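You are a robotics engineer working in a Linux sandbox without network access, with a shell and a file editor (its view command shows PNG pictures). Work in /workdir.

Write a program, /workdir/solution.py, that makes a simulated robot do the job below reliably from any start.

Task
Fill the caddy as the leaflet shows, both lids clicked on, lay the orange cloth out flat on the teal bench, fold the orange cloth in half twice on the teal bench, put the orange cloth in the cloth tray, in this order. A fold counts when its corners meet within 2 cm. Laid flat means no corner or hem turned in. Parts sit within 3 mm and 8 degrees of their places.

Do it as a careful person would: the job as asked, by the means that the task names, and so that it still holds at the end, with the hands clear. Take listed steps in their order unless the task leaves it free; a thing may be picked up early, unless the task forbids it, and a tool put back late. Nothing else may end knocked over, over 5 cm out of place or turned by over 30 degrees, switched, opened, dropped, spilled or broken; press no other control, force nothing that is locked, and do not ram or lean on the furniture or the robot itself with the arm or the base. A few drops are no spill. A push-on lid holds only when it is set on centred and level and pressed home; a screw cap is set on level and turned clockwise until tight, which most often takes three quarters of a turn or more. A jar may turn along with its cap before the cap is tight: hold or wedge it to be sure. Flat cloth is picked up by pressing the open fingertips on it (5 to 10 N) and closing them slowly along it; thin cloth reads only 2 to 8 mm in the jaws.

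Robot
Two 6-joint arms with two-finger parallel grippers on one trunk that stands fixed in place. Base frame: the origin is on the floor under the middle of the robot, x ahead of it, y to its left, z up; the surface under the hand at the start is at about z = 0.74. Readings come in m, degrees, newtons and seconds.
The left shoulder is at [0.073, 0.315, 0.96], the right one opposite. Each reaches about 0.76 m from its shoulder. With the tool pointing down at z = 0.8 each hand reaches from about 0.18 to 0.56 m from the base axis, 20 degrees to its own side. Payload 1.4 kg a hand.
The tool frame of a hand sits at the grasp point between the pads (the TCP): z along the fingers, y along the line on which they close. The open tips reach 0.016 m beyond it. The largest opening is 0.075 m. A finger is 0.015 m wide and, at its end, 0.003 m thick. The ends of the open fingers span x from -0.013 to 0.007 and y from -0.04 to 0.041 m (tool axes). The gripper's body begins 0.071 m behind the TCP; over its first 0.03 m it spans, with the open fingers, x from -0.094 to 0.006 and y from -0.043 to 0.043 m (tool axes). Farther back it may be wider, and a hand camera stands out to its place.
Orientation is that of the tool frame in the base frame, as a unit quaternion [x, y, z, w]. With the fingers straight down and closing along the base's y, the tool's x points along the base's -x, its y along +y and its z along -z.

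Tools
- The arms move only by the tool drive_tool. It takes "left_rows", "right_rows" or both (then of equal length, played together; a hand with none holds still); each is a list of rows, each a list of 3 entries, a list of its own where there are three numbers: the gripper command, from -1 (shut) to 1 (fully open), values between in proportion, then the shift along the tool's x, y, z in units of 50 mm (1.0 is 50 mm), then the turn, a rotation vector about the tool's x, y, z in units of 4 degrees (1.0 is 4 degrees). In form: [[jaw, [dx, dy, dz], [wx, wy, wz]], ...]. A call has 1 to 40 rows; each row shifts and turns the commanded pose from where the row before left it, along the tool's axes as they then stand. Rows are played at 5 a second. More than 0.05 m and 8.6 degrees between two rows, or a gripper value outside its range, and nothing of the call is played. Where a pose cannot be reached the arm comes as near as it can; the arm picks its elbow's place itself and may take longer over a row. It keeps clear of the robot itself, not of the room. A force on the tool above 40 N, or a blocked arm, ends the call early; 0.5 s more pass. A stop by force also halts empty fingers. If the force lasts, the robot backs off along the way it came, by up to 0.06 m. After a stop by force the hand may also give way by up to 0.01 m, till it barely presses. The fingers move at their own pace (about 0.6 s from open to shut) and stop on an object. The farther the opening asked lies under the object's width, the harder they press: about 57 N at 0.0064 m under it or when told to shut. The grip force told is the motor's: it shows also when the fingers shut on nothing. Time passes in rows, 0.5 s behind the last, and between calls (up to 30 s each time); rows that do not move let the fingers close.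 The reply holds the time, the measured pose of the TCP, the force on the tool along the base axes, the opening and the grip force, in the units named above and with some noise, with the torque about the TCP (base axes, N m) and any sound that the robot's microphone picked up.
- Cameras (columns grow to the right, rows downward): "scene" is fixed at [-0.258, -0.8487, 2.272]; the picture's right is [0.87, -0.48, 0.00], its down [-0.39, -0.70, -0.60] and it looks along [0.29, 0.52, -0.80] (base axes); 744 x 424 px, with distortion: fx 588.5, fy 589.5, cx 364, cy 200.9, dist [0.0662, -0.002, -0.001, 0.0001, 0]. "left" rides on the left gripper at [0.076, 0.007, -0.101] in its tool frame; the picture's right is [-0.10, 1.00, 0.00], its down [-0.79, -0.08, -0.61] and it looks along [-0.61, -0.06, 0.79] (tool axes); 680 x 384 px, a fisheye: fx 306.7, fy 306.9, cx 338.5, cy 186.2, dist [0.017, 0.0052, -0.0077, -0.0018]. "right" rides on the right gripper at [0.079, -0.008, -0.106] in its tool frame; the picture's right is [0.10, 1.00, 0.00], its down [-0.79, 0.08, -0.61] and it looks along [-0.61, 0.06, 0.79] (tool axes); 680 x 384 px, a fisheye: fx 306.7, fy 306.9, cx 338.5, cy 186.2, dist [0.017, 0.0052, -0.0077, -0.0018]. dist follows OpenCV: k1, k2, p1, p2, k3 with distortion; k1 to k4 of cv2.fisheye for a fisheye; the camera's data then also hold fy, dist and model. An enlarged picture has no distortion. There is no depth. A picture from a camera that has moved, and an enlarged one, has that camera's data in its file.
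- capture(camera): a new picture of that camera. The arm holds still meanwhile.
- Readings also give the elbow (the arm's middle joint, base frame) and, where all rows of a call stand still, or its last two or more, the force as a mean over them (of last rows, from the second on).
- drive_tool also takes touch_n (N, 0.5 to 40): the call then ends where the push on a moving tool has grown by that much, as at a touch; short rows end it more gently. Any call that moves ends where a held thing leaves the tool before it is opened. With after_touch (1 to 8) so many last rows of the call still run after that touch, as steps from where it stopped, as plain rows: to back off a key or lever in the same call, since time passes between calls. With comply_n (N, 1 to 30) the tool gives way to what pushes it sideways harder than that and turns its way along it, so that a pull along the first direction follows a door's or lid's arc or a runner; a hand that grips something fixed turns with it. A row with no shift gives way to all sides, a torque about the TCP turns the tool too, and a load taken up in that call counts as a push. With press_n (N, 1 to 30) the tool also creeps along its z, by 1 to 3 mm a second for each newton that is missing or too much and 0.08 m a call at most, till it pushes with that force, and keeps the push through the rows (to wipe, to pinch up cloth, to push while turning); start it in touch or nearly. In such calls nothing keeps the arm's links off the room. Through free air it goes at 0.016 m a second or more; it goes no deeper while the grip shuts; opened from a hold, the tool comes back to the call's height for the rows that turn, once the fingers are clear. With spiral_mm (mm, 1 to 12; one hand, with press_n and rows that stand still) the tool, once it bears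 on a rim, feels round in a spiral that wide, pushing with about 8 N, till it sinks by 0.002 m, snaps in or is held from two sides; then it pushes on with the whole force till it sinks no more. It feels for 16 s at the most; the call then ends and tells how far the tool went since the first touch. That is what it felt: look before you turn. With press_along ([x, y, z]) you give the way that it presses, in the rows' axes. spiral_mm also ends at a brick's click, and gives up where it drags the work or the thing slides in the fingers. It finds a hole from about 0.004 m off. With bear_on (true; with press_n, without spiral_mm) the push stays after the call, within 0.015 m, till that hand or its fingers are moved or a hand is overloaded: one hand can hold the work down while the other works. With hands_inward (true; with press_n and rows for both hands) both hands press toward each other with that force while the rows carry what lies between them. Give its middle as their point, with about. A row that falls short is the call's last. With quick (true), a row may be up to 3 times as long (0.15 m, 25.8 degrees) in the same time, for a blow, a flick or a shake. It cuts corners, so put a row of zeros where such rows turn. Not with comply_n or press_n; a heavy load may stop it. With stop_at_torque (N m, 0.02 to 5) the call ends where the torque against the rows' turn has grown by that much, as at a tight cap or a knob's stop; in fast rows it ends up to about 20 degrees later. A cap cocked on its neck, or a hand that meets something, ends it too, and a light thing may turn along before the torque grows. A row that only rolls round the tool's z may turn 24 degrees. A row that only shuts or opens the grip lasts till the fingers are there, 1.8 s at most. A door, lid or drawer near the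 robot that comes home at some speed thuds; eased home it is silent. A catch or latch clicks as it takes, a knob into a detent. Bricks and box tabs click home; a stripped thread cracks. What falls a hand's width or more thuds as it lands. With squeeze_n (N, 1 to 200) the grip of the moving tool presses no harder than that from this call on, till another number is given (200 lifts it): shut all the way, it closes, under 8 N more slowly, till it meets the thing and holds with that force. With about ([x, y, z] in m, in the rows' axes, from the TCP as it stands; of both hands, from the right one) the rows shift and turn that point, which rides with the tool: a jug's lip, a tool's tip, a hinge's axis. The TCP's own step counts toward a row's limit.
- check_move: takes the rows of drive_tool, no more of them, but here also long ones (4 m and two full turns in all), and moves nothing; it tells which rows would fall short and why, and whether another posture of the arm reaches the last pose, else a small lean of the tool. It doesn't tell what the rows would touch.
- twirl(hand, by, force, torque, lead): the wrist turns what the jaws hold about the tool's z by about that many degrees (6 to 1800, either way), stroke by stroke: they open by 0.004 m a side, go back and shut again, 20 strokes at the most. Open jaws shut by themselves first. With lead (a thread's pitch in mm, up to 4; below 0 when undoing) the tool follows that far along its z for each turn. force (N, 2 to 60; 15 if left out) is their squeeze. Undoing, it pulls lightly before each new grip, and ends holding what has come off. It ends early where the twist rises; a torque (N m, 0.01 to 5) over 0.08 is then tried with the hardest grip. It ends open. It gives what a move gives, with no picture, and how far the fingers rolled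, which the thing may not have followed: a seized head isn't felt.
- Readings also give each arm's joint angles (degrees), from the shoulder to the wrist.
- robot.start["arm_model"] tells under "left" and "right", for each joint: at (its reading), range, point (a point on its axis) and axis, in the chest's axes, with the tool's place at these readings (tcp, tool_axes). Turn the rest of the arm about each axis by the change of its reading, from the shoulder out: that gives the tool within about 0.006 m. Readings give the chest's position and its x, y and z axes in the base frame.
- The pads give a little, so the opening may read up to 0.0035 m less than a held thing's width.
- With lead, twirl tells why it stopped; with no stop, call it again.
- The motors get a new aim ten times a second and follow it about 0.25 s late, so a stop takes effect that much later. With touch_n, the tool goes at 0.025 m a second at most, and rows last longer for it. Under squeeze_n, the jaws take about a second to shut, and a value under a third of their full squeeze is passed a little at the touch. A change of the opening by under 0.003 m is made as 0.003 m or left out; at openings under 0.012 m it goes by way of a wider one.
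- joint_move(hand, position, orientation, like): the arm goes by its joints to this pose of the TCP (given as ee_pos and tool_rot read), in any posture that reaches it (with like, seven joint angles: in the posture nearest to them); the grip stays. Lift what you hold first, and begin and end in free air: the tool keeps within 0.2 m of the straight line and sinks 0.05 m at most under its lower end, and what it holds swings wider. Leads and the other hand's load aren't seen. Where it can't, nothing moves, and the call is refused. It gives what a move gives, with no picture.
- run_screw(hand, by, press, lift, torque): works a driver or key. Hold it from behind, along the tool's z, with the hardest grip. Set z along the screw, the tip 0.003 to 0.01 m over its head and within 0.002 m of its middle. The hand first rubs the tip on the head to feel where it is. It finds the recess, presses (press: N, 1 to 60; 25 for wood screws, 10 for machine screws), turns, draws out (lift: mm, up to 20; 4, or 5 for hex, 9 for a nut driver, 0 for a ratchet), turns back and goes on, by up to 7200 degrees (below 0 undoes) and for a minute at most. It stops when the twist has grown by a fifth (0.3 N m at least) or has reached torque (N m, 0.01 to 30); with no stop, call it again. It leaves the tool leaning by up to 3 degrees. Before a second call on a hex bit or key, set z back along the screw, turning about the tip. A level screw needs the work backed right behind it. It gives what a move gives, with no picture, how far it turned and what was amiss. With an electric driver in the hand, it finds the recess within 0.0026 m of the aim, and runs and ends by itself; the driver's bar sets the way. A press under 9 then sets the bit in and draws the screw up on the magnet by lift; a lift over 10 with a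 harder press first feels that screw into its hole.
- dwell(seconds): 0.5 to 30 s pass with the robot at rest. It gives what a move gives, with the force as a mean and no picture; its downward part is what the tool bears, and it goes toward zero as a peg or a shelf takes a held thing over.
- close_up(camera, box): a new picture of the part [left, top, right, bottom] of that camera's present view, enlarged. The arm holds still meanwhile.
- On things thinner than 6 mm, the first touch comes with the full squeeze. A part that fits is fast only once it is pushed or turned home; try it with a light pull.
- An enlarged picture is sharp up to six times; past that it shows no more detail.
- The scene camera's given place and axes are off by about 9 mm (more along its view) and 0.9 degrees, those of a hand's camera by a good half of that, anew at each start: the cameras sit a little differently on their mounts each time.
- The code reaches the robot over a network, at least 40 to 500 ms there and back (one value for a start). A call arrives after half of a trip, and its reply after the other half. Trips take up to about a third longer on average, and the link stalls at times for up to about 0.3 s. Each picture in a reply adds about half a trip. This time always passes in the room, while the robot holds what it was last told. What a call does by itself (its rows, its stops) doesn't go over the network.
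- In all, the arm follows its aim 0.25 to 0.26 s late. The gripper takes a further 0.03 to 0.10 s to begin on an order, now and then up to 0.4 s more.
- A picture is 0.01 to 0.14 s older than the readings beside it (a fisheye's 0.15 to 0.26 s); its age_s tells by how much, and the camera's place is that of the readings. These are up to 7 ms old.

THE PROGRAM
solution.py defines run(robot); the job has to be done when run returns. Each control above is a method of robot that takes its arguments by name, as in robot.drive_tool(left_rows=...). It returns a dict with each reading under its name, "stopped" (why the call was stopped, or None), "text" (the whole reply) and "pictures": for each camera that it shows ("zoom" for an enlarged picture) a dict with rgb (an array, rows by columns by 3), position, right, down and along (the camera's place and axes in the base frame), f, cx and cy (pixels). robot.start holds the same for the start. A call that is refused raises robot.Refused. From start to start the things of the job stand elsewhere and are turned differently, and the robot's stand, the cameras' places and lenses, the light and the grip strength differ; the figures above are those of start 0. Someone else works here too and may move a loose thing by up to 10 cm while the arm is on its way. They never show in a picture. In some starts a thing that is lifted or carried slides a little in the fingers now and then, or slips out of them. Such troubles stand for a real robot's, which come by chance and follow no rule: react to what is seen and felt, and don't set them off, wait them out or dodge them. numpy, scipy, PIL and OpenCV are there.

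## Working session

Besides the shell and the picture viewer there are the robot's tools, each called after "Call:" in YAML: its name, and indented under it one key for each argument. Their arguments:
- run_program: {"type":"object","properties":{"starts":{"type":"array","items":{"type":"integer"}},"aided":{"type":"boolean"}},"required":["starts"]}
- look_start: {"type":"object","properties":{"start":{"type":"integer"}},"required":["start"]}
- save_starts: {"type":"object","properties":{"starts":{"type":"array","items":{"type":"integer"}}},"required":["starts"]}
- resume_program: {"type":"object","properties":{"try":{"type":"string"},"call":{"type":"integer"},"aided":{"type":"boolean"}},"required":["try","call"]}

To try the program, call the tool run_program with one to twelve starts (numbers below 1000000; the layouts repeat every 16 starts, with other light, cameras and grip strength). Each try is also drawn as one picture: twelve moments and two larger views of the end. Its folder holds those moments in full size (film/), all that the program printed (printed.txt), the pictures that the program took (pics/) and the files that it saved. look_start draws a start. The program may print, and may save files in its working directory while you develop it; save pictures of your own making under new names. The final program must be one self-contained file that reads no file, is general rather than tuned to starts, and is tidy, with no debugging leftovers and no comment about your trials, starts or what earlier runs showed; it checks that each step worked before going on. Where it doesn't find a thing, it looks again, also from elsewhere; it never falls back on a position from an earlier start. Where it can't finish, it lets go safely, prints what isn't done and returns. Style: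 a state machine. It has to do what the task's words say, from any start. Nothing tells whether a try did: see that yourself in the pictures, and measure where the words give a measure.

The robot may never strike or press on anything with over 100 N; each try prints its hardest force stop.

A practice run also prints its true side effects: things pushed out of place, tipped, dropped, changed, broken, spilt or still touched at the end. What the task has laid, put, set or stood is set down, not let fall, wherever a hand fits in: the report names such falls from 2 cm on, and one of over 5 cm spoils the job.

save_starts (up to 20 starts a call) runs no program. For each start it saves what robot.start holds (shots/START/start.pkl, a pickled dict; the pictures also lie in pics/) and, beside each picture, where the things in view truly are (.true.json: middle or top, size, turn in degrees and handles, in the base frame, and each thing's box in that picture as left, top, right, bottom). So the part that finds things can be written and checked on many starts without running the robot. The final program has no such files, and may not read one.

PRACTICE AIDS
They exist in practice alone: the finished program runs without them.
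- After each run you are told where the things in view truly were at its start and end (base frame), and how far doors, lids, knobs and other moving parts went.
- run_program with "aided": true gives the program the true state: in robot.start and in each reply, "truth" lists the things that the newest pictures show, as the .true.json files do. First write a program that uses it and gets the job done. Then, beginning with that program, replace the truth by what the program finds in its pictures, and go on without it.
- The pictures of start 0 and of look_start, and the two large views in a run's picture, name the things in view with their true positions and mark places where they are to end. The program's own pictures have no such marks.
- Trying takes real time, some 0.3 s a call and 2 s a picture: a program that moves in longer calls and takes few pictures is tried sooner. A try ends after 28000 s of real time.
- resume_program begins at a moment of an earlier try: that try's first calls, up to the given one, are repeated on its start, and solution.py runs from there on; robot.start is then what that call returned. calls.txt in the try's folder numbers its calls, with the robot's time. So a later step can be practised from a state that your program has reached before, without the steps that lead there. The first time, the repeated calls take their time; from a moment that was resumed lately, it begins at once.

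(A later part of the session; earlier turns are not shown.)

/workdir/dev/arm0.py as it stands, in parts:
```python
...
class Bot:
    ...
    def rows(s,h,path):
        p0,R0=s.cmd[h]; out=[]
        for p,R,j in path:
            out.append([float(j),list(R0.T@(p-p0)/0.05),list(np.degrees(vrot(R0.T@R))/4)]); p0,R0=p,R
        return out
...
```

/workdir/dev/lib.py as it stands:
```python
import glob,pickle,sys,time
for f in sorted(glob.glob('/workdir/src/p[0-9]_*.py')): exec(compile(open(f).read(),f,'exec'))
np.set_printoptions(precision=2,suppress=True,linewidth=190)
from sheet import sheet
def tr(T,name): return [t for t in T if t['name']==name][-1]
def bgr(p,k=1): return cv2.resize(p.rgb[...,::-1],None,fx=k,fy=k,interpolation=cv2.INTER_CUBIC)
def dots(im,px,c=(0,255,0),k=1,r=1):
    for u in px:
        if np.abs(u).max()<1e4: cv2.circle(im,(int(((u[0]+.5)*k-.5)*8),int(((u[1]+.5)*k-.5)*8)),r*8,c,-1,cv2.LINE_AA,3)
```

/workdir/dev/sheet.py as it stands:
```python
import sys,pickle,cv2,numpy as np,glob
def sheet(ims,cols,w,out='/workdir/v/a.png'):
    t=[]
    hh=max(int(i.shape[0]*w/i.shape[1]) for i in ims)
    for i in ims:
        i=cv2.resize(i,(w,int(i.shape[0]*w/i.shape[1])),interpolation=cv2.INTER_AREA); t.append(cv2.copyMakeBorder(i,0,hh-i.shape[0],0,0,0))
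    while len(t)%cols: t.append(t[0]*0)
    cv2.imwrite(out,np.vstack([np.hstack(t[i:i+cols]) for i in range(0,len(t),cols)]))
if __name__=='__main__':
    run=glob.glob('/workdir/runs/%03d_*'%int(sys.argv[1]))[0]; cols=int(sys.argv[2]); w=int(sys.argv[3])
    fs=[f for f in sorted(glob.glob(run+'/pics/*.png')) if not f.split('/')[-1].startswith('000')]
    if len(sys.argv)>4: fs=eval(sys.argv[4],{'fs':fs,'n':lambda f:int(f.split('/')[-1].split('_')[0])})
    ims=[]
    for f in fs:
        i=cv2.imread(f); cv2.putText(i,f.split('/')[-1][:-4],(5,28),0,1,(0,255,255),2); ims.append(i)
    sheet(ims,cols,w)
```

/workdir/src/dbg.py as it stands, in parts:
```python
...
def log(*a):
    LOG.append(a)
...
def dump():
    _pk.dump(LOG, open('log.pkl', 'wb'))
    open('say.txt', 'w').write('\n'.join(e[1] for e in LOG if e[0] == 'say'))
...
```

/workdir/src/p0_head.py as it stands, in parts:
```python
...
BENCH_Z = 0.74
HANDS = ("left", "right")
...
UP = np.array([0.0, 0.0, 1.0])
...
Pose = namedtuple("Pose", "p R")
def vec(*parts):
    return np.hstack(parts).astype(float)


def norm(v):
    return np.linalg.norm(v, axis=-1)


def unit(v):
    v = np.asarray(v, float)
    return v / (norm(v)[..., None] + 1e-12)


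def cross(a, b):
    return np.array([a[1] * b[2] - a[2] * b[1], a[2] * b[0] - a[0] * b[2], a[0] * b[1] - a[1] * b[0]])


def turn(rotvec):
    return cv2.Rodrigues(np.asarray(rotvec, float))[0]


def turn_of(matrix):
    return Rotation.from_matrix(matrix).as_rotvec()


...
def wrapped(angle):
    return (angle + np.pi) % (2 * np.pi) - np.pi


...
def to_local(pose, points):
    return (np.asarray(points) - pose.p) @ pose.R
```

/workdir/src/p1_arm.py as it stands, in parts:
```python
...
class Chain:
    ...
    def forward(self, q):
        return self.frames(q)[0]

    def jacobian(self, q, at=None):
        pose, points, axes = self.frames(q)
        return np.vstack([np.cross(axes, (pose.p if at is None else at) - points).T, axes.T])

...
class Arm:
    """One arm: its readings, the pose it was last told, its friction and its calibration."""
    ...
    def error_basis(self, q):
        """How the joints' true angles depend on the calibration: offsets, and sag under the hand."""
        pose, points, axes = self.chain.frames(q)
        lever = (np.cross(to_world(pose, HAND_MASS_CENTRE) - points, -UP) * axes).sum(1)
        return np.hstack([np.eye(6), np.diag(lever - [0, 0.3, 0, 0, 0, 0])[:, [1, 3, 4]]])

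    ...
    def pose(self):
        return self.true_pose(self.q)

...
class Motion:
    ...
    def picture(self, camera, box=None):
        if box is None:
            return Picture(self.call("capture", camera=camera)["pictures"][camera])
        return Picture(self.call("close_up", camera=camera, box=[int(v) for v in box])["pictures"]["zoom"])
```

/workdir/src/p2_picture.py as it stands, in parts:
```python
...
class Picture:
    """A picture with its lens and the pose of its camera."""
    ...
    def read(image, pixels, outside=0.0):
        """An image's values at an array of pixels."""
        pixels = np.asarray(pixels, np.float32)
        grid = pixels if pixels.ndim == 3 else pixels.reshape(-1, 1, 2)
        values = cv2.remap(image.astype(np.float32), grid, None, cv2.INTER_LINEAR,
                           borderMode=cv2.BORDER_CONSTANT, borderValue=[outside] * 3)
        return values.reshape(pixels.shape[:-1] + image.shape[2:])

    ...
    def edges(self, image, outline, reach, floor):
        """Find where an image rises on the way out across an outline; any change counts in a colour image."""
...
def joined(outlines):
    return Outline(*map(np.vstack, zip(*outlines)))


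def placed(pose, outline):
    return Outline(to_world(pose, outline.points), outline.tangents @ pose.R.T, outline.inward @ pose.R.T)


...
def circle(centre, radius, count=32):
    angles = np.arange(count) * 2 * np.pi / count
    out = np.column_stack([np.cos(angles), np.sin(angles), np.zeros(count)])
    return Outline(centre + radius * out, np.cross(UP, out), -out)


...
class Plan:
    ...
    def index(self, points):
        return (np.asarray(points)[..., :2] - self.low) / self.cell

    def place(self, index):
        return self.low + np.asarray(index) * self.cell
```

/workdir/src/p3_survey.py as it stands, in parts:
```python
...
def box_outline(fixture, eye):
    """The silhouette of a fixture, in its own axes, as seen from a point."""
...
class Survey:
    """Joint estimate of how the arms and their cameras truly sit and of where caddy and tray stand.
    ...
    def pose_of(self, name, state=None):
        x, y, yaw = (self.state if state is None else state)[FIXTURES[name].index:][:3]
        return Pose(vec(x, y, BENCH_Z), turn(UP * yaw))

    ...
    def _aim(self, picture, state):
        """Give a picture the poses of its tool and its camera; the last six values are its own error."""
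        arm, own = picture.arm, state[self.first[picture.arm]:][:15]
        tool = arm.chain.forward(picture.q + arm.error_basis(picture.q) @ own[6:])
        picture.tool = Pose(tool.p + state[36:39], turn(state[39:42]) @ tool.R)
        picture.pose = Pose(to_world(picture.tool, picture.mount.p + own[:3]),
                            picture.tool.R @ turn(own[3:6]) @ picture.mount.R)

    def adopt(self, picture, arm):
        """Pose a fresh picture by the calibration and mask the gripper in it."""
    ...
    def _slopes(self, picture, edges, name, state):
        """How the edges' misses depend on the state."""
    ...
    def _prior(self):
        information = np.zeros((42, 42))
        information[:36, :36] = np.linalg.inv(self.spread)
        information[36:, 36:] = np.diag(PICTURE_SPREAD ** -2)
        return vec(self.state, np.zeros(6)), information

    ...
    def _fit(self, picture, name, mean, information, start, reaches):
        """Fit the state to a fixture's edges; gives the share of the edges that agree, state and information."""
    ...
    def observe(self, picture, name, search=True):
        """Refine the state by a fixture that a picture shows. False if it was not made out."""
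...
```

View /workdir/v/a.png

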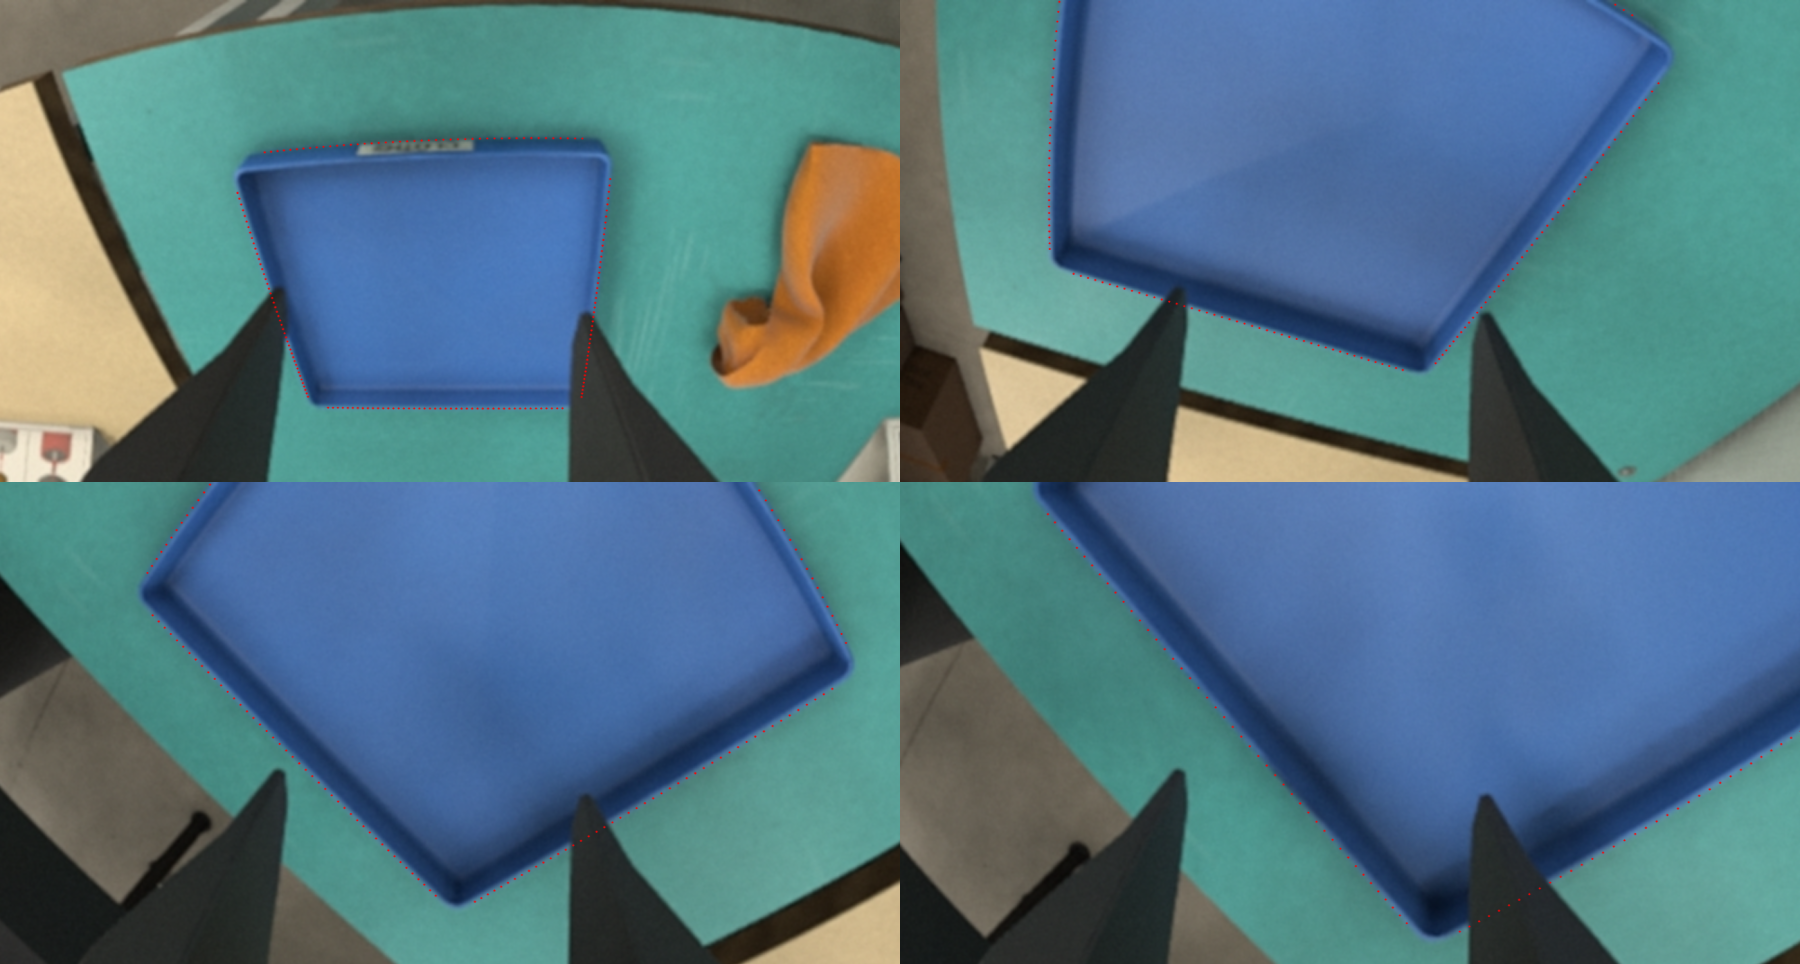

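```bash
cd /workdir/dev; cat > s3.py <<'E'
from lib import *
_r=Survey._refit
ev=[]
def rf(self,*a):
    f=_r(self,*a); ev.append(round(f[0],2)); return f
Survey._refit=rf
for S in (0,2,9,13):
    LOG=pickle.load(open(f'/workdir/runs/005_start{S}/log.pkl','rb')); st=LOG[0][1]
    arms={h:Arm(h,st) for h in HANDS}; sv=Survey(arms.values())
    if S==0: print(arms['left'].chain.axes[0],arms['right'].chain.axes[0])
    for e in LOG:
        if e[0]=='pic':
            for t in e[-1]:
                if t['name']=='cleaning caddy': C=t['centre']
                if t['name']=='cloth tray' and 'centre' in t: Y=t['centre']
    for k,e in enumerate([e for e in LOG if e[0]=='pic']):
        _,tag,cam,pic,rep,T=e
        a=arms[cam]; a.read(rep); p=sv.adopt(Picture(pic),a)
        for name in (['caddy','tray'] if cam=='left' else ['tray','caddy']):
            ev.clear(); ok=sv.observe(p,name); sd=np.sqrt(np.diag(sv.spread))
            if ok and S==0 and k<20: print(k,cam,name,ev,'caddy',(sv.state[30:32]-C[:2])*1e3,sd[30:32]*1e3,'tray',(sv.state[33:35]-Y[:2])*1e3,sd[33:35]*1e3,np.degrees(sv.state[[6,21,32,35]]))
    break
E
python3 s3.py
```

```text
[ 0.  0. -1.] [0. 0. 1.]
1 right tray [np.float64(0.68)] caddy [-485. -360.] [20. 20.] tray [9.74 1.05] [6.44 8.27] [ 0.   -0.01  0.    0.84]
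2 left caddy [np.float64(1.0), np.float64(0.47)] caddy [ 7.12 -9.04] [6.29 9.76] tray [9.74 1.05] [6.44 8.27] [ 0.02 -0.01 -0.8   0.84]
2 left tray [] caddy [7.15 7.05] [5.88 6.02] tray [  9.03 -11.92] [5.97 5.43] [-1.58 -1.36  0.36 -0.15]
3 right tray [] caddy [10.2   4.87] [5.75 5.81] tray [  9.47 -13.71] [5.79 5.06] [-1.32  0.06  0.12 -0.41]
4 left caddy [np.float64(1.0), np.float64(0.52)] caddy [ 1.33 10.33] [4.26 5.25] tray [  7.95 -10.87] [5.69 4.72] [-1.45  0.6   0.83  0.23]
5 right tray [np.float64(1.0)] caddy [ 3.2  20.31] [4.22 4.53] tray [12.97  0.34] [3.08 3.7 ] [-2.76  0.61  1.06  0.42]
6 left caddy [] caddy [ 1.05 20.69] [3.18 4.11] tray [12.68  0.55] [3.06 3.49] [-2.78  0.65  1.24  0.55]
6 left tray [] caddy [-1.38 15.45] [3.13 3.88] tray [12.65  4.57] [3.05 3.33] [-2.11  1.32  1.36  1.05]
7 right tray [] caddy [-1.33 15.6 ] [3.12 3.81] tray [12.78  4.72] [2.85 3.23] [-2.13  0.89  1.37  1.06]
8 left caddy [] caddy [-1.01 15.06] [2.99 3.73] tray [12.77  4.59] [2.84 3.21] [-2.08  0.87  1.36  1.02]
8 left tray [] caddy [-1.16 15.46] [2.96 3.68] tray [12.63  3.99] [2.84 3.19] [-2.15  0.77  1.35  1.03]
9 right tray [] caddy [-0.93 13.88] [2.95 3.35] tray [13.92  2.22] [2.18 2.82] [-1.94  0.86  1.44  1.11]
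9 right caddy [] caddy [-0.61 10.35] [2.95 3.22] tray [15.07  0.59] [2.15 2.79] [-1.49  0.67  1.38  1.1 ]
10 left caddy [] caddy [ 0.29 10.13] [2.28 3.04] tray [15.21  0.51] [2.14 2.65] [-1.48  0.65  1.3   1.04]
11 right tray [] caddy [ 0.67 15.72] [2.27 2.74] tray [17.01  6.09] [1.88 2.31] [-2.21  1.05  1.44  1.14]
12 left caddy [] caddy [ 0.51 15.61] [2.15 2.7 ] tray [17.    6.01] [1.88 2.28] [-2.16  1.03  1.45  1.13]
13 right tray [] caddy [ 0.43 15.38] [2.15 2.5 ] tray [17.27  5.63] [1.58 2.09] [-2.12  1.02  1.48  1.17]
14 left caddy [] caddy [-0.73 15.74] [1.94 2.48] tray [17.24  5.71] [1.58 2.08] [-2.11  1.04  1.59  1.26]
14 left tray [] caddy [-0.46 15.57] [1.91 2.47] tray [17.25  5.66] [1.58 2.07] [-2.08  1.03  1.54  1.24]
15 right tray [] caddy [-0.43 14.92] [1.91 2.43] tray [17.07  4.99] [1.49 2.02] [-2.    0.96  1.52  1.22]
16 left caddy [] caddy [-0.73 15.23] [1.88 2.41] tray [17.07  4.99] [1.49 2.01] [-2.05  0.96  1.54  1.25]
17 right tray [] caddy [-0.7  14.47] [1.88 2.36] tray [15.73  4.34] [1.37 1.97] [-1.95  0.82  1.43  1.14]
18 left caddy [] caddy [-1.75 15.23] [1.83 2.32] tray [15.72  4.84] [1.37 1.94] [-2.03  0.91  1.55  1.24]
19 right tray [] caddy [-1.79 15.91] [1.83 2.18] tray [15.99  5.49] [1.22 1.79] [-2.12  1.09  1.59  1.27]
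```

```bash
cd /workdir/dev; cat > s4.py <<'E'
from lib import *
from scipy.optimize import least_squares
# per-picture edges with labels, then shape parameters + kinematic model, landmarks locked to the truth
DATA=[]
for S in (0,2,9,13):
    LOG=pickle.load(open(f'/workdir/runs/005_start{S}/log.pkl','rb')); st=LOG[0][1]
    arms={h:Arm(h,st) for h in HANDS}; sv=Survey(arms.values())
    for e in LOG:
        if e[0]=='pic':
            for t in e[-1]:
                if t['name']=='cleaning caddy': C=t['centre']
                if t['name']=='cloth tray' and 'centre' in t: Y=t['centre']
    sv.state[30:32]=C[:2]; sv.state[33:35]=Y[:2]; sv.known={'caddy','tray'}; sv.spread[30:,30:]=np.eye(6)*1e-9
    pics=[e for e in LOG if e[0]=='pic']
    def refit(self,picture,name,part,place,reaches):
        mean,inf=self._prior(); best=(0,None,None)
        s=mean.copy(); d=(mean[part]-place); d[2]=wrapped(2*d[2])/2; L=vec(place[:2],BENCH_Z)
        s[39:42]=UP*d[2]; s[36:39]=vec(d[:2],0)+turn(UP*d[2])@(picture.tool.p-L)-(picture.tool.p-L)
        return self._fit(picture,name,mean,inf,s,reaches)
    Survey._refit=refit
    for rep_ in range(2):
      line=[]
      for e in pics:
        _,tag,cam,pic,rep,T=e
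        a=arms[cam]; a.read(rep); p=sv.adopt(Picture(pic),a); name='caddy' if cam=='left' else 'tray'; pre=p.pose
        ok=sv.observe(p,name)
        line.append(f"{cam[0]}{int(ok)} {norm(p.pose.p-pre.p)*1e3:.1f}")
        if rep_ and ok: DATA.append((S,cam,pic,a.q.copy(),p.pose,p.clear,p.mount,sv.state.copy(),st))
    print(S,' '.join(line))
    for f in (0,15): print('  mount',sv.state[f:f+3]*1e3,np.degrees(sv.state[f+3:f+6]),'err',np.degrees(sv.state[f+6:f+15]))
pickle.dump([tuple(tuple(x) if isinstance(x,Pose) else x for x in d) for d in DATA],open('D.pkl','wb'))
E
python3 s4.py
```

```text
0 l1 1.9 r1 0.8 l1 0.2 r1 3.8 l1 1.2 r1 4.3 l1 0.9 r1 1.5 l1 0.3 r1 2.3 l1 1.1 r1 9.9 l1 1.1 r1 2.7 l1 0.7 r1 1.6 l1 1.8 r1 2.3 l1 0.9 r1 2.8 l1 1.1 r1 4.4 l1 0.7 r1 2.7 l1 0.7 r1 3.2 l1 0.5 r1 0.9 l1 1.4 r1 1.6 l1 0.6 r1 1.5
  mount [ 11.31  -0.47 -11.83] [ 0.07  0.27 -0.04] err [-0.04 -0.97  0.23 -0.01  0.09  0.55  2.41 11.84  5.15]
  mount [4.56 1.44 3.23] [-0.02 -0.17  0.43] err [-0.09 -2.51  1.44 -1.91 -0.38  0.29 11.83 18.53 33.27]
2 l1 1.4 r1 1.4 l1 2.0 r1 1.0 l1 1.7 r1 2.7 l1 1.6 r1 1.9 l1 1.2 r1 2.2 l1 2.1 r1 2.8 l1 1.1 r1 4.1 l1 0.7 r1 1.5 l1 1.2 r1 1.1 l1 2.4 r1 1.3 l1 1.3 r1 1.3 l1 2.0 r1 1.2 l1 0.6 r1 3.4 l1 0.5 r1 1.3 l1 0.5 r1 2.4 l1 0.7 r1 2.6
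  mount [ 4.53 -0.34  1.43] [-0.03 -0.19 -0.08] err [-0.67 -1.08  0.62  0.45 -0.9   0.11  1.68 16.19 -1.17]
  mount [ 6.4   4.85 -3.47] [-0.07 -0.3  -0.34] err [  0.86   2.24  -2.59   2.82   0.76   0.23  -3.28   4.81 -32.81]
9 l1 0.7 r1 0.5 l1 2.5 r1 2.2 l1 1.9 r1 0.9 l1 1.4 r1 0.9 l1 1.2 r1 0.6 l1 1.4 r1 1.0 l1 1.1 r1 1.4 l1 0.2 r1 1.6 l1 1.8 r1 1.6 l1 0.8 r1 1.0 l1 1.5 r1 0.7 l1 1.8 r1 0.5 l1 1.1 r1 0.6 l1 2.1 r1 0.5 l1 1.4 r1 1.2 l1 1.9 r1 2.9
  mount [ 3.96  4.46 -4.97] [ 0.32 -0.31  0.18] err [-1.23 -0.97  1.95 -2.28 -2.56 -1.16  1.39  0.96 12.85]
  mount [ 2.74  3.93 -7.73] [ 0.28 -0.33  0.02] err [-0.55 -2.5   3.5  -3.79 -1.38 -0.77  5.33  3.57  8.66]
13 l1 1.2 r1 2.1 l1 1.0 r1 6.4 l1 1.2 r1 2.4 l1 0.6 r1 2.6 l1 1.2 r1 0.2 l1 0.7 r1 2.8 l1 1.8 r1 2.9 l1 1.0 r1 2.6 l1 1.4 r1 1.3 l1 0.7 r1 3.6 l1 1.2 r1 2.7 l1 0.6 r1 2.5 l1 2.3 r1 2.0 l1 1.3 r1 2.5 l1 0.6 r1 3.5 l1 1.4 r1 1.6
  mount [ 7.26 -2.57  0.44] [ 0.05 -0.23 -0.12] err [-0.49 -0.36  0.29 -0.12 -0.47  1.36  0.04  9.58 -8.04]
  mount [ 1.08  1.24 -1.2 ] [-0.59 -0.23  0.03] err [ 0.06 -2.31  4.14 -5.33 -0.01 -0.42  7.84  7.35 23.1 ]
```

```bash
cd /workdir/dev; cat > s5.py <<'E'
from lib import *
D=pickle.load(open('D.pkl','rb'))
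SS=[0,2,9,13]
def run(chan_tray,chan_caddy,usebottom=True):
    NS=20; N=NS+120+6*len(D); rows=[]
    SV={}
    for S in SS:
        d=[d for d in D if d[0]==S][-1]; arms={h:Arm(h,d[8]) for h in HANDS}; sv=Survey(arms.values()); sv.state=d[7].copy(); SV[S]=(arms,sv)
    off=np.zeros(N)
    for k,(S,cam,pic,q,pose,clear,mount,state,st) in enumerate(D):
        arms,sv=SV[S]; a=arms[cam]; a.q=q; p=sv.adopt(Picture(pic),a); pose=Pose(*pose)
        dr=turn_of(pose.R@p.pose.R.T); dp=pose.p-(p.tool.p+turn(dr)@(p.pose.p-p.tool.p)); s=vec(sv.state,dp,dr); sv._aim(p,s)
        i0=NS+30*SS.index(S); i1=NS+120+6*k; off[i0:i0+30]=sv.state[:30]; off[i1:i1+6]=s[36:]
        name='caddy' if cam=='left' else 'tray'; fx=FIXTURES[name]; po=sv.pose_of(name)
        sets=[(p.edges(p.mix(*(chan_caddy if cam=='left' else chan_tray)),placed(po,box_outline(fx,to_local(po,p.pose.p))),3,1.5),0)]
        if cam=='left': sets.append((p.edges(p.mix(0,1,0),placed(po,joined([circle(vec(x,y,fx.height),r) for x,y,r in fx.holes])),2,1.0),1))
        for ed,kind in sets:
            J=sv._slopes(p,ed,name,s); L=to_local(po,ed.points); g=ed.slopes; Sh=np.zeros((len(g),NS))
            top=L[:,2]>fx.height-1e-6; bot=L[:,2]<1e-6
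            ox=(np.abs(np.abs(L[:,0])-fx.half[0])<1e-6)*np.sign(L[:,0]); oy=(np.abs(np.abs(L[:,1])-fx.half[1])<1e-6)*np.sign(L[:,1])
            out=g[:,0]*ox+g[:,1]*oy; keep=np.ones(len(g),bool)
            if cam=='right':
                Sh[:,0]=out*top; Sh[:,1]=g[:,2]*top; Sh[:,2]=out*bot; Sh[:,3]=1e3
                if not usebottom: keep=top
            elif kind==0:
                Sh[:,4]=g[:,0]*ox; Sh[:,5]=g[:,1]*oy; Sh[:,6]=g[:,2]*top; Sh[:,7]=out*bot; Sh[:,8]=1e3
            else:
                H=np.array(fx.holes); hi=np.abs(norm(L[:,None,:2]-H[None,:,:2])-H[:,2]).argmin(1); u=unit(L[:,:2]-H[hi,:2])
                Sh[:,6]=g[:,2]; Sh[:,9]=g[:,0]; Sh[np.arange(len(g)),10+hi]=g[:,1]; Sh[np.arange(len(g)),14+hi]=(g[:,:2]*u).sum(1); Sh[:,18]=1e3
            idx=np.r_[np.arange(NS),i0+np.arange(30),i1+np.arange(6)]
            rows.append((idx,np.hstack([Sh,J[:,:30],J[:,36:]])[keep],ed.misses[keep],cam,kind))
    info=vec([.003]*NS,np.tile(ARM_SPREAD,8),np.tile(PICTURE_SPREAD,len(D)))**-2.
    x=np.zeros(N)
    for sc in (2,1,.5,.4,.4):
        H=np.diag(info); b=info*off
        for idx,J,r,_,_ in rows:
            w=1/(1+((r+J@x[idx])/sc)**2)**2/.35**2; H[np.ix_(idx,idx)]+=J.T@(w[:,None]*J); b[idx]+=J.T@(w*r)
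        x=-np.linalg.solve(H,b)
    sd=np.sqrt(np.diag(np.linalg.inv(H)))
    print('tray top,h,bottom,px',x[:4]*1e3,sd[:4]*1e3); print('caddy hx,hy,h,bot,px',x[4:9]*1e3,sd[4:9]*1e3); print('holes dx,dy4,r4,px',x[9:19]*1e3)
    for c,kk in(('left',0),('left',1),('right',0)): print(c,kk,'med res %.3f'%np.median(np.abs(np.hstack([r+J@x[i] for i,J,r,cam,kind in rows if cam==c and kind==kk]))),end='; ')
    t=(x+off); nu=t[NS+120:].reshape(-1,6); left=np.array([d[1]=='left' for d in D]); sc=vec([1e3]*3,[57.3]*3)
    print('\nnuisance L',nu[left].std(0)*sc,'R',nu[~left].std(0)*sc)
    A=t[NS:NS+120].reshape(8,15)*vec([1e3]*3,[57.3]*12); return A
for ct,cc in (((-0.3,1,-0.8),(-.5,1,0)),((0,1,0),(0,1,0)),((0,1,-.4),(-.25,1,0))):
    print('==',ct,cc); A=run(ct,cc)
    if ct==(0,1,0): print(A)
E
python3 s5.py
```

```text
== (-0.3, 1, -0.8) (-0.5, 1, 0)
tray top,h,bottom,px [-1.17 -2.36 -2.19 -0.16] [0.33 0.56 0.35 0.15]
caddy hx,hy,h,bot,px [ 0.04 -0.11 -0.32  0.02 -0.22] [0.1  0.23 0.09 0.04 0.04]
holes dx,dy4,r4,px [ 0.08 -0.62 -0.56 -0.44 -0.27  0.48  0.42  0.43  0.34 -0.42]
left 0 med res 0.067; left 1 med res 0.086; right 0 med res 0.062; 
nuisance L [0.51 0.75 0.36 0.1  0.07 0.22] R [0.96 1.   0.96 0.09 0.13 0.15]
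== (0, 1, 0) (0, 1, 0)
tray top,h,bottom,px [-2.06 -0.31 -1.29 -0.78] [0.38 0.59 0.41 0.2 ]
caddy hx,hy,h,bot,px [ 0.01 -0.1  -0.36  0.01 -0.17] [0.1  0.23 0.09 0.04 0.04]
holes dx,dy4,r4,px [ 0.13 -0.55 -0.52 -0.43 -0.29  0.5   0.44  0.45  0.37 -0.43]
left 0 med res 0.070; left 1 med res 0.085; right 0 med res 0.128; 
nuisance L [0.48 0.75 0.38 0.09 0.08 0.21] R [1.07 1.1  1.4  0.13 0.14 0.18]
[[ 10.44  -1.92 -12.31  -0.14   0.33  -0.04   0.16  -0.16  -0.44   0.31   0.3    0.8    0.84   9.41  -0.68]
 [  1.48  -1.03   0.03  -0.65  -0.09  -0.    -0.52  -1.5    1.72  -2.75  -0.51   0.08   6.13   8.77  15.99]
 [  2.43  -0.53  -3.56  -0.02  -0.13  -0.03  -0.45   0.63  -0.29   0.73  -0.69   0.37  -1.04   4.41  -4.53]
 [  3.51   5.54   5.32  -0.1   -0.15  -0.2    0.48   1.59  -2.7    3.27   0.51  -0.45  -4.61  -1.26 -24.86]
 [  2.39   3.27  -3.06   0.08  -0.12   0.12  -0.88  -0.23   0.65  -1.37  -2.26  -0.87   0.95  -0.2    3.52]
 [  1.98   3.06  -3.35   0.3   -0.15  -0.09  -0.49  -2.26   2.38  -2.69  -1.35  -0.6    4.84   2.98  18.08]
 [  6.6   -3.94   1.25  -0.16  -0.23  -0.1   -0.3    0.02   0.02  -0.02  -0.29   1.65  -0.63   8.05  -8.49]
 [ -1.52   0.81   1.83  -0.74   0.05  -0.    -0.16  -2.18   3.76  -4.99  -0.14  -0.56   5.94   6.47  16.68]]
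== (0, 1, -0.4) (-0.25, 1, 0)
tray top,h,bottom,px [-0.6  -3.79 -0.67 -0.86] [0.35 0.57 0.38 0.17]
caddy hx,hy,h,bot,px [ 0.03 -0.1  -0.34  0.01 -0.19] [0.1  0.23 0.09 0.04 0.04]
holes dx,dy4,r4,px [ 0.11 -0.59 -0.54 -0.43 -0.28  0.49  0.43  0.44  0.35 -0.43]
left 0 med res 0.068; left 1 med res 0.085; right 0 med res 0.126; 
nuisance L [0.49 0.75 0.37 0.09 0.07 0.21] R [0.95 1.03 0.98 0.08 0.14 0.17]
```

```bash
cd /workdir/dev; cat > s6.py <<'E'
from lib import *
exec(open('s5.py').read().split("for ct,cc in")[0].replace("    sd=np.sqrt","    global ROWS,X,OFF,SVS; ROWS,X,OFF,SVS=rows,x,off,SV\n    sd=np.sqrt"))
run((-0.3,1,-0.8),(-.5,1,0))
# per picture: measured tool twist relative to read pose with information
M=[]
for k,(S,cam,pic,q,pose,clear,mount,state,st) in enumerate(D):
    i1=20+120+6*k; H=np.zeros((6,6)); b=np.zeros(6)
    for idx,J,r,c,kind in ROWS:
        if idx[-6]==i1:
            res=r+J@X[idx]; w=1/(1+(res/.4)**2)**2/.35**2; Jn=J[:,-6:]; H+=Jn.T@(w[:,None]*Jn); b+=Jn.T@(w*res)
    H+=np.diag(vec([.05]*3,[.2]*3)**-2); t=X+OFF; a=SVS[S][0][cam]; own=t[20+30*SS.index(S)+15*(cam=='right'):][:15]
    jac=a.chain.jacobian(q); T=a.chain.forward(q); mp=mount[0]
    Mj=np.zeros((6,6)); Mj[:3,:3]=T.R; Mj[3:,3:]=T.R; arm=-T.R@mp
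    Mj[:3,3:]=np.array([np.cross(T.R[:,i],arm) for i in range(3)]).T
    y=Mj@own[:6]+jac@a.error_basis(q)@own[6:]+t[i1:i1+6]-np.linalg.solve(H,b)
    M.append((S,cam,q,y,np.linalg.inv(H),jac,Mj,a.error_basis(q),T.p,T.R))
pickle.dump(M,open('M.pkl','wb'))
E
python3 s6.py >/dev/null; cat > s7.py <<'E'
from lib import *
from scipy.optimize import minimize
from scipy.linalg import block_diag
M=pickle.load(open('M.pkl','rb'))
ways={}
for S in (0,2,9,13):
    LOG=pickle.load(open(f'/workdir/runs/005_start{S}/log.pkl','rb'))
names=['mountp','mountr','off1','off2','off4','off5','off6','off7','sag2','sag4','sag5','gain1','gain2','gain4','gain5','gain6','gain7','basep','baser','np','nr','nq']
def design(m,qm):
    S,cam,q,y,C,jac,Mj,B,p,R=m
    base=vec(.06,.3 if cam=='left' else -.3,.96); Bj=np.eye(6); Bj[:3,3:]=np.array([np.cross(e,p-base) for e in np.eye(3)]).T
    return np.hstack([Mj,jac@B,jac*(q-qm),Bj])
G=[]
for S in (0,2,9,13):
  for cam in HANDS:
    ms=[m for m in M if m[0]==S and m[1]==cam]; qm=np.mean([m[2] for m in ms],0)
    G.append((S,cam,np.vstack([design(m,qm) for m in ms]),np.hstack([m[3] for m in ms]),block_diag(*[m[4] for m in ms]),block_diag(*[m[5]@m[5].T for m in ms]),len(ms)))
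rep=[3,3]+[1]*15+[3,3]; un=np.array([1e-3,.01745]+[.01745]*15+[1e-3,.01745,1e-3,.01745,.01745])
def nll(l,show=False):
    s=np.exp(l)*un; P=np.repeat(s[:19],rep)**2; tot=0
    for S,cam,A,y,C,JJ,n in G:
        K=A@(P[:,None]*A.T)+C+np.diag(np.tile(np.repeat(s[19:21],3),n)**2)+JJ*s[21]**2
        al=np.linalg.solve(K,y); tot+=y@al+np.linalg.slogdet(K)[1]
        if show: print(S,cam[0],(P*(A.T@al)/np.repeat(un[:19],rep)).round(1))
    return tot/2
l0=np.log([4,.3]+[1]*6+[5]*3+[.5]*6+[1,.2,.5,.1,.1])
print(nll(l0)); r=minimize(nll,l0,method='L-BFGS-B',bounds=[(-5,4)]*22); print(r.fun,dict(zip(names,np.exp(r.x).round(2).tolist()))); nll(r.x,True)
for drop in ([8,9,10],range(11,17),[17,18]):
    b=[(-5,4)]*22; l=r.x.copy()
    for i in drop: b[i]=(-5,-5); l[i]=-5
    r2=minimize(nll,l,method='L-BFGS-B',bounds=b); print([names[i] for i in drop],r2.fun,np.exp(r2.x).round(2))
E
python3 s7.py
```

```text
-4103.054739481277
-4260.472103886836 {'mountp': 4.58, 'mountr': 0.22, 'off1': 0.17, 'off2': 0.31, 'off4': 0.84, 'off5': 2.55, 'off6': 1.01, 'off7': 0.88, 'sag2': 0.74, 'sag4': 7.0, 'sag5': 4.23, 'gain1': 0.56, 'gain2': 0.01, 'gain4': 0.3, 'gain5': 0.36, 'gain6': 0.01, 'gain7': 0.09, 'basep': 5.33, 'baser': 0.27, 'np': 0.29, 'nr': 0.11, 'nq': 0.07}
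0 l [ 10.7  -1.8 -11.3  -0.1   0.3  -0.    0.   -0.   -0.   -0.3   0.3   0.7   0.    7.1   2.6  -0.4   0.   -0.1  -0.3  -0.   -0.   -0.6  -1.1   4.2  -0.    0.2  -0. ]
0 r [ -1.6   1.6   0.9  -0.1   0.1   0.   -0.1  -0.4   0.4  -2.9  -0.2   0.4   0.6   3.    1.7  -0.4   0.   -0.1  -0.4  -0.   -0.  -11.3   1.6  -3.8   0.   -0.4  -0.3]
2 l [ 4.3 -0.8 -4.  -0.1 -0.1 -0.  -0.  -0.1  0.2  1.1 -0.7  0.7  0.9  2.8 -0.6 -0.8  0.   0.1 -0.2  0.  -0.1  5.1  3.  -2.6  0.1 -0.1  0.1]
2 r [ 3.9  7.1 -0.7 -0.  -0.1 -0.1  0.1  0.2  0.6  2.   0.9 -0.5 -0.1  9.7 -0.1 -0.  -0.  -0.2 -0.3  0.  -0.1 11.3  0.4 -2.4  0.1 -0.4  0.3]
9 l [ 1.9  1.4 -1.  -0.1 -0.1  0.  -0.1  0.   0.5 -1.5 -2.2 -0.5  0.2  1.7 -0.2 -0.1  0.  -0.1 -0.3  0.  -0.  -4.   4.3  1.4 -0.2 -0.2  0.2]
9 r [-0.   2.9 -2.3  0.2 -0.1 -0.  -0.1 -0.2  0.8 -3.  -1.3 -0.5 -0.2  3.8  2.8 -0.9 -0.  -0.4 -0.3 -0.  -0.  -8.7 -1.3  1.5 -0.1 -0.1 -0.2]
13 l [ 6.8 -4.3  0.  -0.3 -0.2 -0.1 -0.  -0.   0.4 -0.1 -0.2  1.9  0.3  7.7 -1.8 -0.2  0.   0.  -0.1  0.  -0.1  1.6  1.7 -0.9 -0.1 -0.3  0. ]
13 r [ -3.3   1.1   4.5  -0.5   0.2  -0.    0.   -0.4   1.7  -5.   -0.1  -0.4  -0.3   6.7   0.4  -0.6  -0.   -0.5  -0.1  -0.   -0.  -12.5   0.1  -1.3  -0.1  -0.4   0. ]
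['sag2', 'sag4', 'sag5'] -4254.861231686314 [4.75 0.22 0.16 0.25 0.68 2.47 1.01 0.88 0.01 0.01 0.01 0.65 0.01 0.26 0.55 0.01 0.1  5.62 0.27 0.33 0.11 0.07]
['gain1', 'gain2', 'gain4', 'gain5', 'gain6', 'gain7'] -4243.619935175583 [4.4  0.22 0.22 0.46 1.02 2.59 1.03 0.85 1.31 8.9  2.99 0.01 0.01 0.01 0.01 0.01 0.01 5.17 0.26 0.28 0.11 0.08]
['basep', 'baser'] -4113.748059967104 [ 4.15  0.2   0.55  1.79  2.73  3.17  1.02  0.84  5.33 11.31 20.83  0.42  0.01  0.37  0.73  0.01  0.07  0.01  0.01  0.79  0.18  0.01]
```

```bash
cd /workdir/dev; cat > s8.py <<'E'
from lib import *
from scipy.optimize import minimize
from scipy.linalg import block_diag
M=pickle.load(open('M.pkl','rb'))
def terms(m,qm):
    S,cam,q,y,C,jac,Mj,B,p,R=m
    base=vec(.06,.3 if cam=='left' else -.3,.96); Bj=np.eye(6); Bj[:3,3:]=np.array([np.cross(e,p-base) for e in np.eye(3)]).T
    d=.01745; T={'mountp':Mj[:,:3]*1e-3,'mountr':Mj[:,3:]*d}
    ro=jac.copy(); ro[:3]=0; po=jac-ro
    for i,n in enumerate('124567'): T['off'+n]=jac[:,i:i+1]*d
    for i,n in enumerate('245'): T['sag'+n]=(jac@B)[:,6+i:7+i]*d
    T['gain1']=(jac*(q-qm))[:,:1]*d; T['gain']=(jac*(q-qm))[:,1:]*d
    T['basep']=Bj[:,:3]*1e-3; T['baser']=Bj[:,3:]*d
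    for i,n in ((0,'1'),(3,'5'),(4,'6')): T['rot'+n]=ro[:,i:i+1]*d
    T['toolr']=np.vstack([np.zeros((3,3)),R])*d; T['worldr']=np.vstack([np.zeros((3,3)),np.eye(3)])*d
    T['radial']=vec(unit(vec((p-base)[:2],0)),0,0,0)[:,None]*1e-3
    T['tang']=vec(cross(UP,unit(vec((p-base)[:2],0))),0,0,0)[:,None]*1e-3
    return T
G=[]
for S in (0,2,9,13):
  for cam in HANDS:
    ms=[m for m in M if m[0]==S and m[1]==cam]; qm=np.mean([m[2] for m in ms],0); TT=[terms(m,qm) for m in ms]; names=list(TT[0])
    As=[np.vstack([T[n] for T in TT]) for n in names]; n=len(ms)
    Ks=[A@A.T for A in As]+[np.diag(np.tile([1,1,1,0,0,0],n))*1e-6,np.diag(np.tile([0,0,0,1,1,1],n))*.01745**2,block_diag(*[m[5]@m[5].T for m in ms])*.01745**2]
    G.append((S,cam,As,np.hstack([m[3] for m in ms]),block_diag(*[m[4] for m in ms]),np.array(Ks)))
names+=['np','nr','nq']
def nll(l,show=False):
    s=np.exp(2*l); tot=0; g=0
    for S,cam,As,y,C,Ks in G:
        K=C+np.tensordot(s,Ks,1); Ki=np.linalg.inv(K); al=Ki@y; tot+=y@al+np.linalg.slogdet(K)[1]
        g=g+s*np.tensordot(Ks,Ki-np.outer(al,al),2)
        if show: print(S,cam[0],' '.join(f"{n}{(v*A.T@al).round(1).tolist()}" for n,v,A in zip(names,s,As) if v>.2))
    return tot/2,g
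def go(drop,show=False):
    b=[(-6,-6) if any(n.startswith(x) for x in drop) else (-6,4) for n in names]
    r=minimize(nll,np.array([min(0,x[1]) for x in b],float),jac=True,method='L-BFGS-B',bounds=b)
    print(drop,round(r.fun,1),{n:round(v,2) for n,v in zip(names,np.exp(r.x).tolist()) if v>.03})
    if show: nll(r.x,True)
go([],True); go(['base']); go(['rot','toolr','worldr','radial','tang']);go(['base','radial','tang'])
E
python3 s8.py
```

```text
[] -4260.0 {'mountp': 4.59, 'off1': 0.2, 'off2': 0.17, 'off4': 0.83, 'off5': 2.56, 'off6': 1.02, 'off7': 0.88, 'sag2': 0.48, 'sag4': 7.26, 'sag5': 0.84, 'gain1': 0.54, 'gain': 0.11, 'basep': 4.8, 'baser': 0.27, 'rot5': 0.16, 'rot6': 0.23, 'toolr': 0.22, 'radial': 2.59, 'tang': 0.11, 'np': 0.33, 'nr': 0.11, 'nq': 0.07}
0 l mountp[11.2, -1.6, -11.3] off4[0.1] off5[-0.4] off6[0.4] off7[0.7] sag2[0.0] sag4[7.9] sag5[0.1] gain1[-0.4] basep[-0.6, -1.1, 4.6] radial[-0.0]
0 r mountp[-1.2, 1.7, 0.5] off4[0.5] off5[-3.2] off6[-0.1] off7[0.4] sag2[0.3] sag4[3.0] sag5[0.1] gain1[-0.3] basep[-9.9, 2.1, -2.7] radial[-1.5]
2 l mountp[4.2, -0.6, -4.4] off4[0.3] off5[0.9] off6[-0.7] off7[0.7] sag2[0.4] sag4[4.1] sag5[-0.0] gain1[-0.8] basep[6.0, 2.8, -2.0] radial[-0.9]
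2 r mountp[3.7, 7.3, 0.3] off4[0.9] off5[1.8] off6[1.0] off7[-0.4] sag2[0.2] sag4[11.4] sag5[-0.0] gain1[-0.1] basep[8.8, 0.3, -0.7] radial[3.2]
9 l mountp[2.0, 1.7, -1.3] off4[0.6] off5[-1.7] off6[-2.0] off7[-0.4] sag2[0.2] sag4[1.9] sag5[-0.0] gain1[-0.1] basep[-2.5, 4.5, 2.2] radial[-1.7]
9 r mountp[0.0, 2.6, -2.7] off4[0.5] off5[-3.0] off6[-1.5] off7[-0.6] sag2[0.0] sag4[3.0] sag5[0.1] gain1[-0.8] basep[-6.2, -1.0, 1.6] radial[-3.5]
13 l mountp[6.4, -3.7, -0.1] off4[0.5] off5[-0.1] off6[-0.2] off7[1.9] sag2[0.1] sag4[8.3] sag5[-0.1] gain1[-0.3] basep[1.5, 1.8, -0.6] radial[0.3]
13 r mountp[-2.8, 2.2, 4.3] off4[1.6] off5[-5.0] off6[-0.1] off7[-0.4] sag2[-0.1] sag4[5.4] sag5[0.0] gain1[-0.5] basep[-11.6, 0.2, -1.3] radial[-1.3]
['base'] -4208.0 {'mountp': 4.73, 'off1': 0.43, 'off4': 0.55, 'off5': 2.45, 'off6': 0.85, 'off7': 0.83, 'sag4': 6.04, 'sag5': 7.53, 'gain1': 0.62, 'gain': 0.1, 'rot5': 0.45, 'rot6': 0.46, 'toolr': 0.22, 'worldr': 0.16, 'radial': 8.44, 'np': 0.69, 'nr': 0.17}
['rot', 'toolr', 'worldr', 'radial', 'tang'] -4257.8 {'mountp': 4.64, 'mountr': 0.22, 'off1': 0.18, 'off2': 0.28, 'off4': 0.87, 'off5': 2.62, 'off6': 1.02, 'off7': 0.88, 'sag2': 0.46, 'sag4': 7.02, 'sag5': 1.03, 'gain1': 0.63, 'gain': 0.13, 'basep': 5.38, 'baser': 0.26, 'np': 0.32, 'nr': 0.11, 'nq': 0.07}
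['base', 'radial', 'tang'] -4152.4 {'mountp': 4.68, 'off1': 0.47, 'off4': 0.81, 'off5': 1.09, 'off6': 0.87, 'off7': 0.85, 'sag4': 6.6, 'sag5': 16.04, 'gain1': 0.64, 'gain': 0.22, 'rot5': 2.03, 'rot6': 0.54, 'toolr': 0.21, 'np': 0.85, 'nr': 0.16}
```

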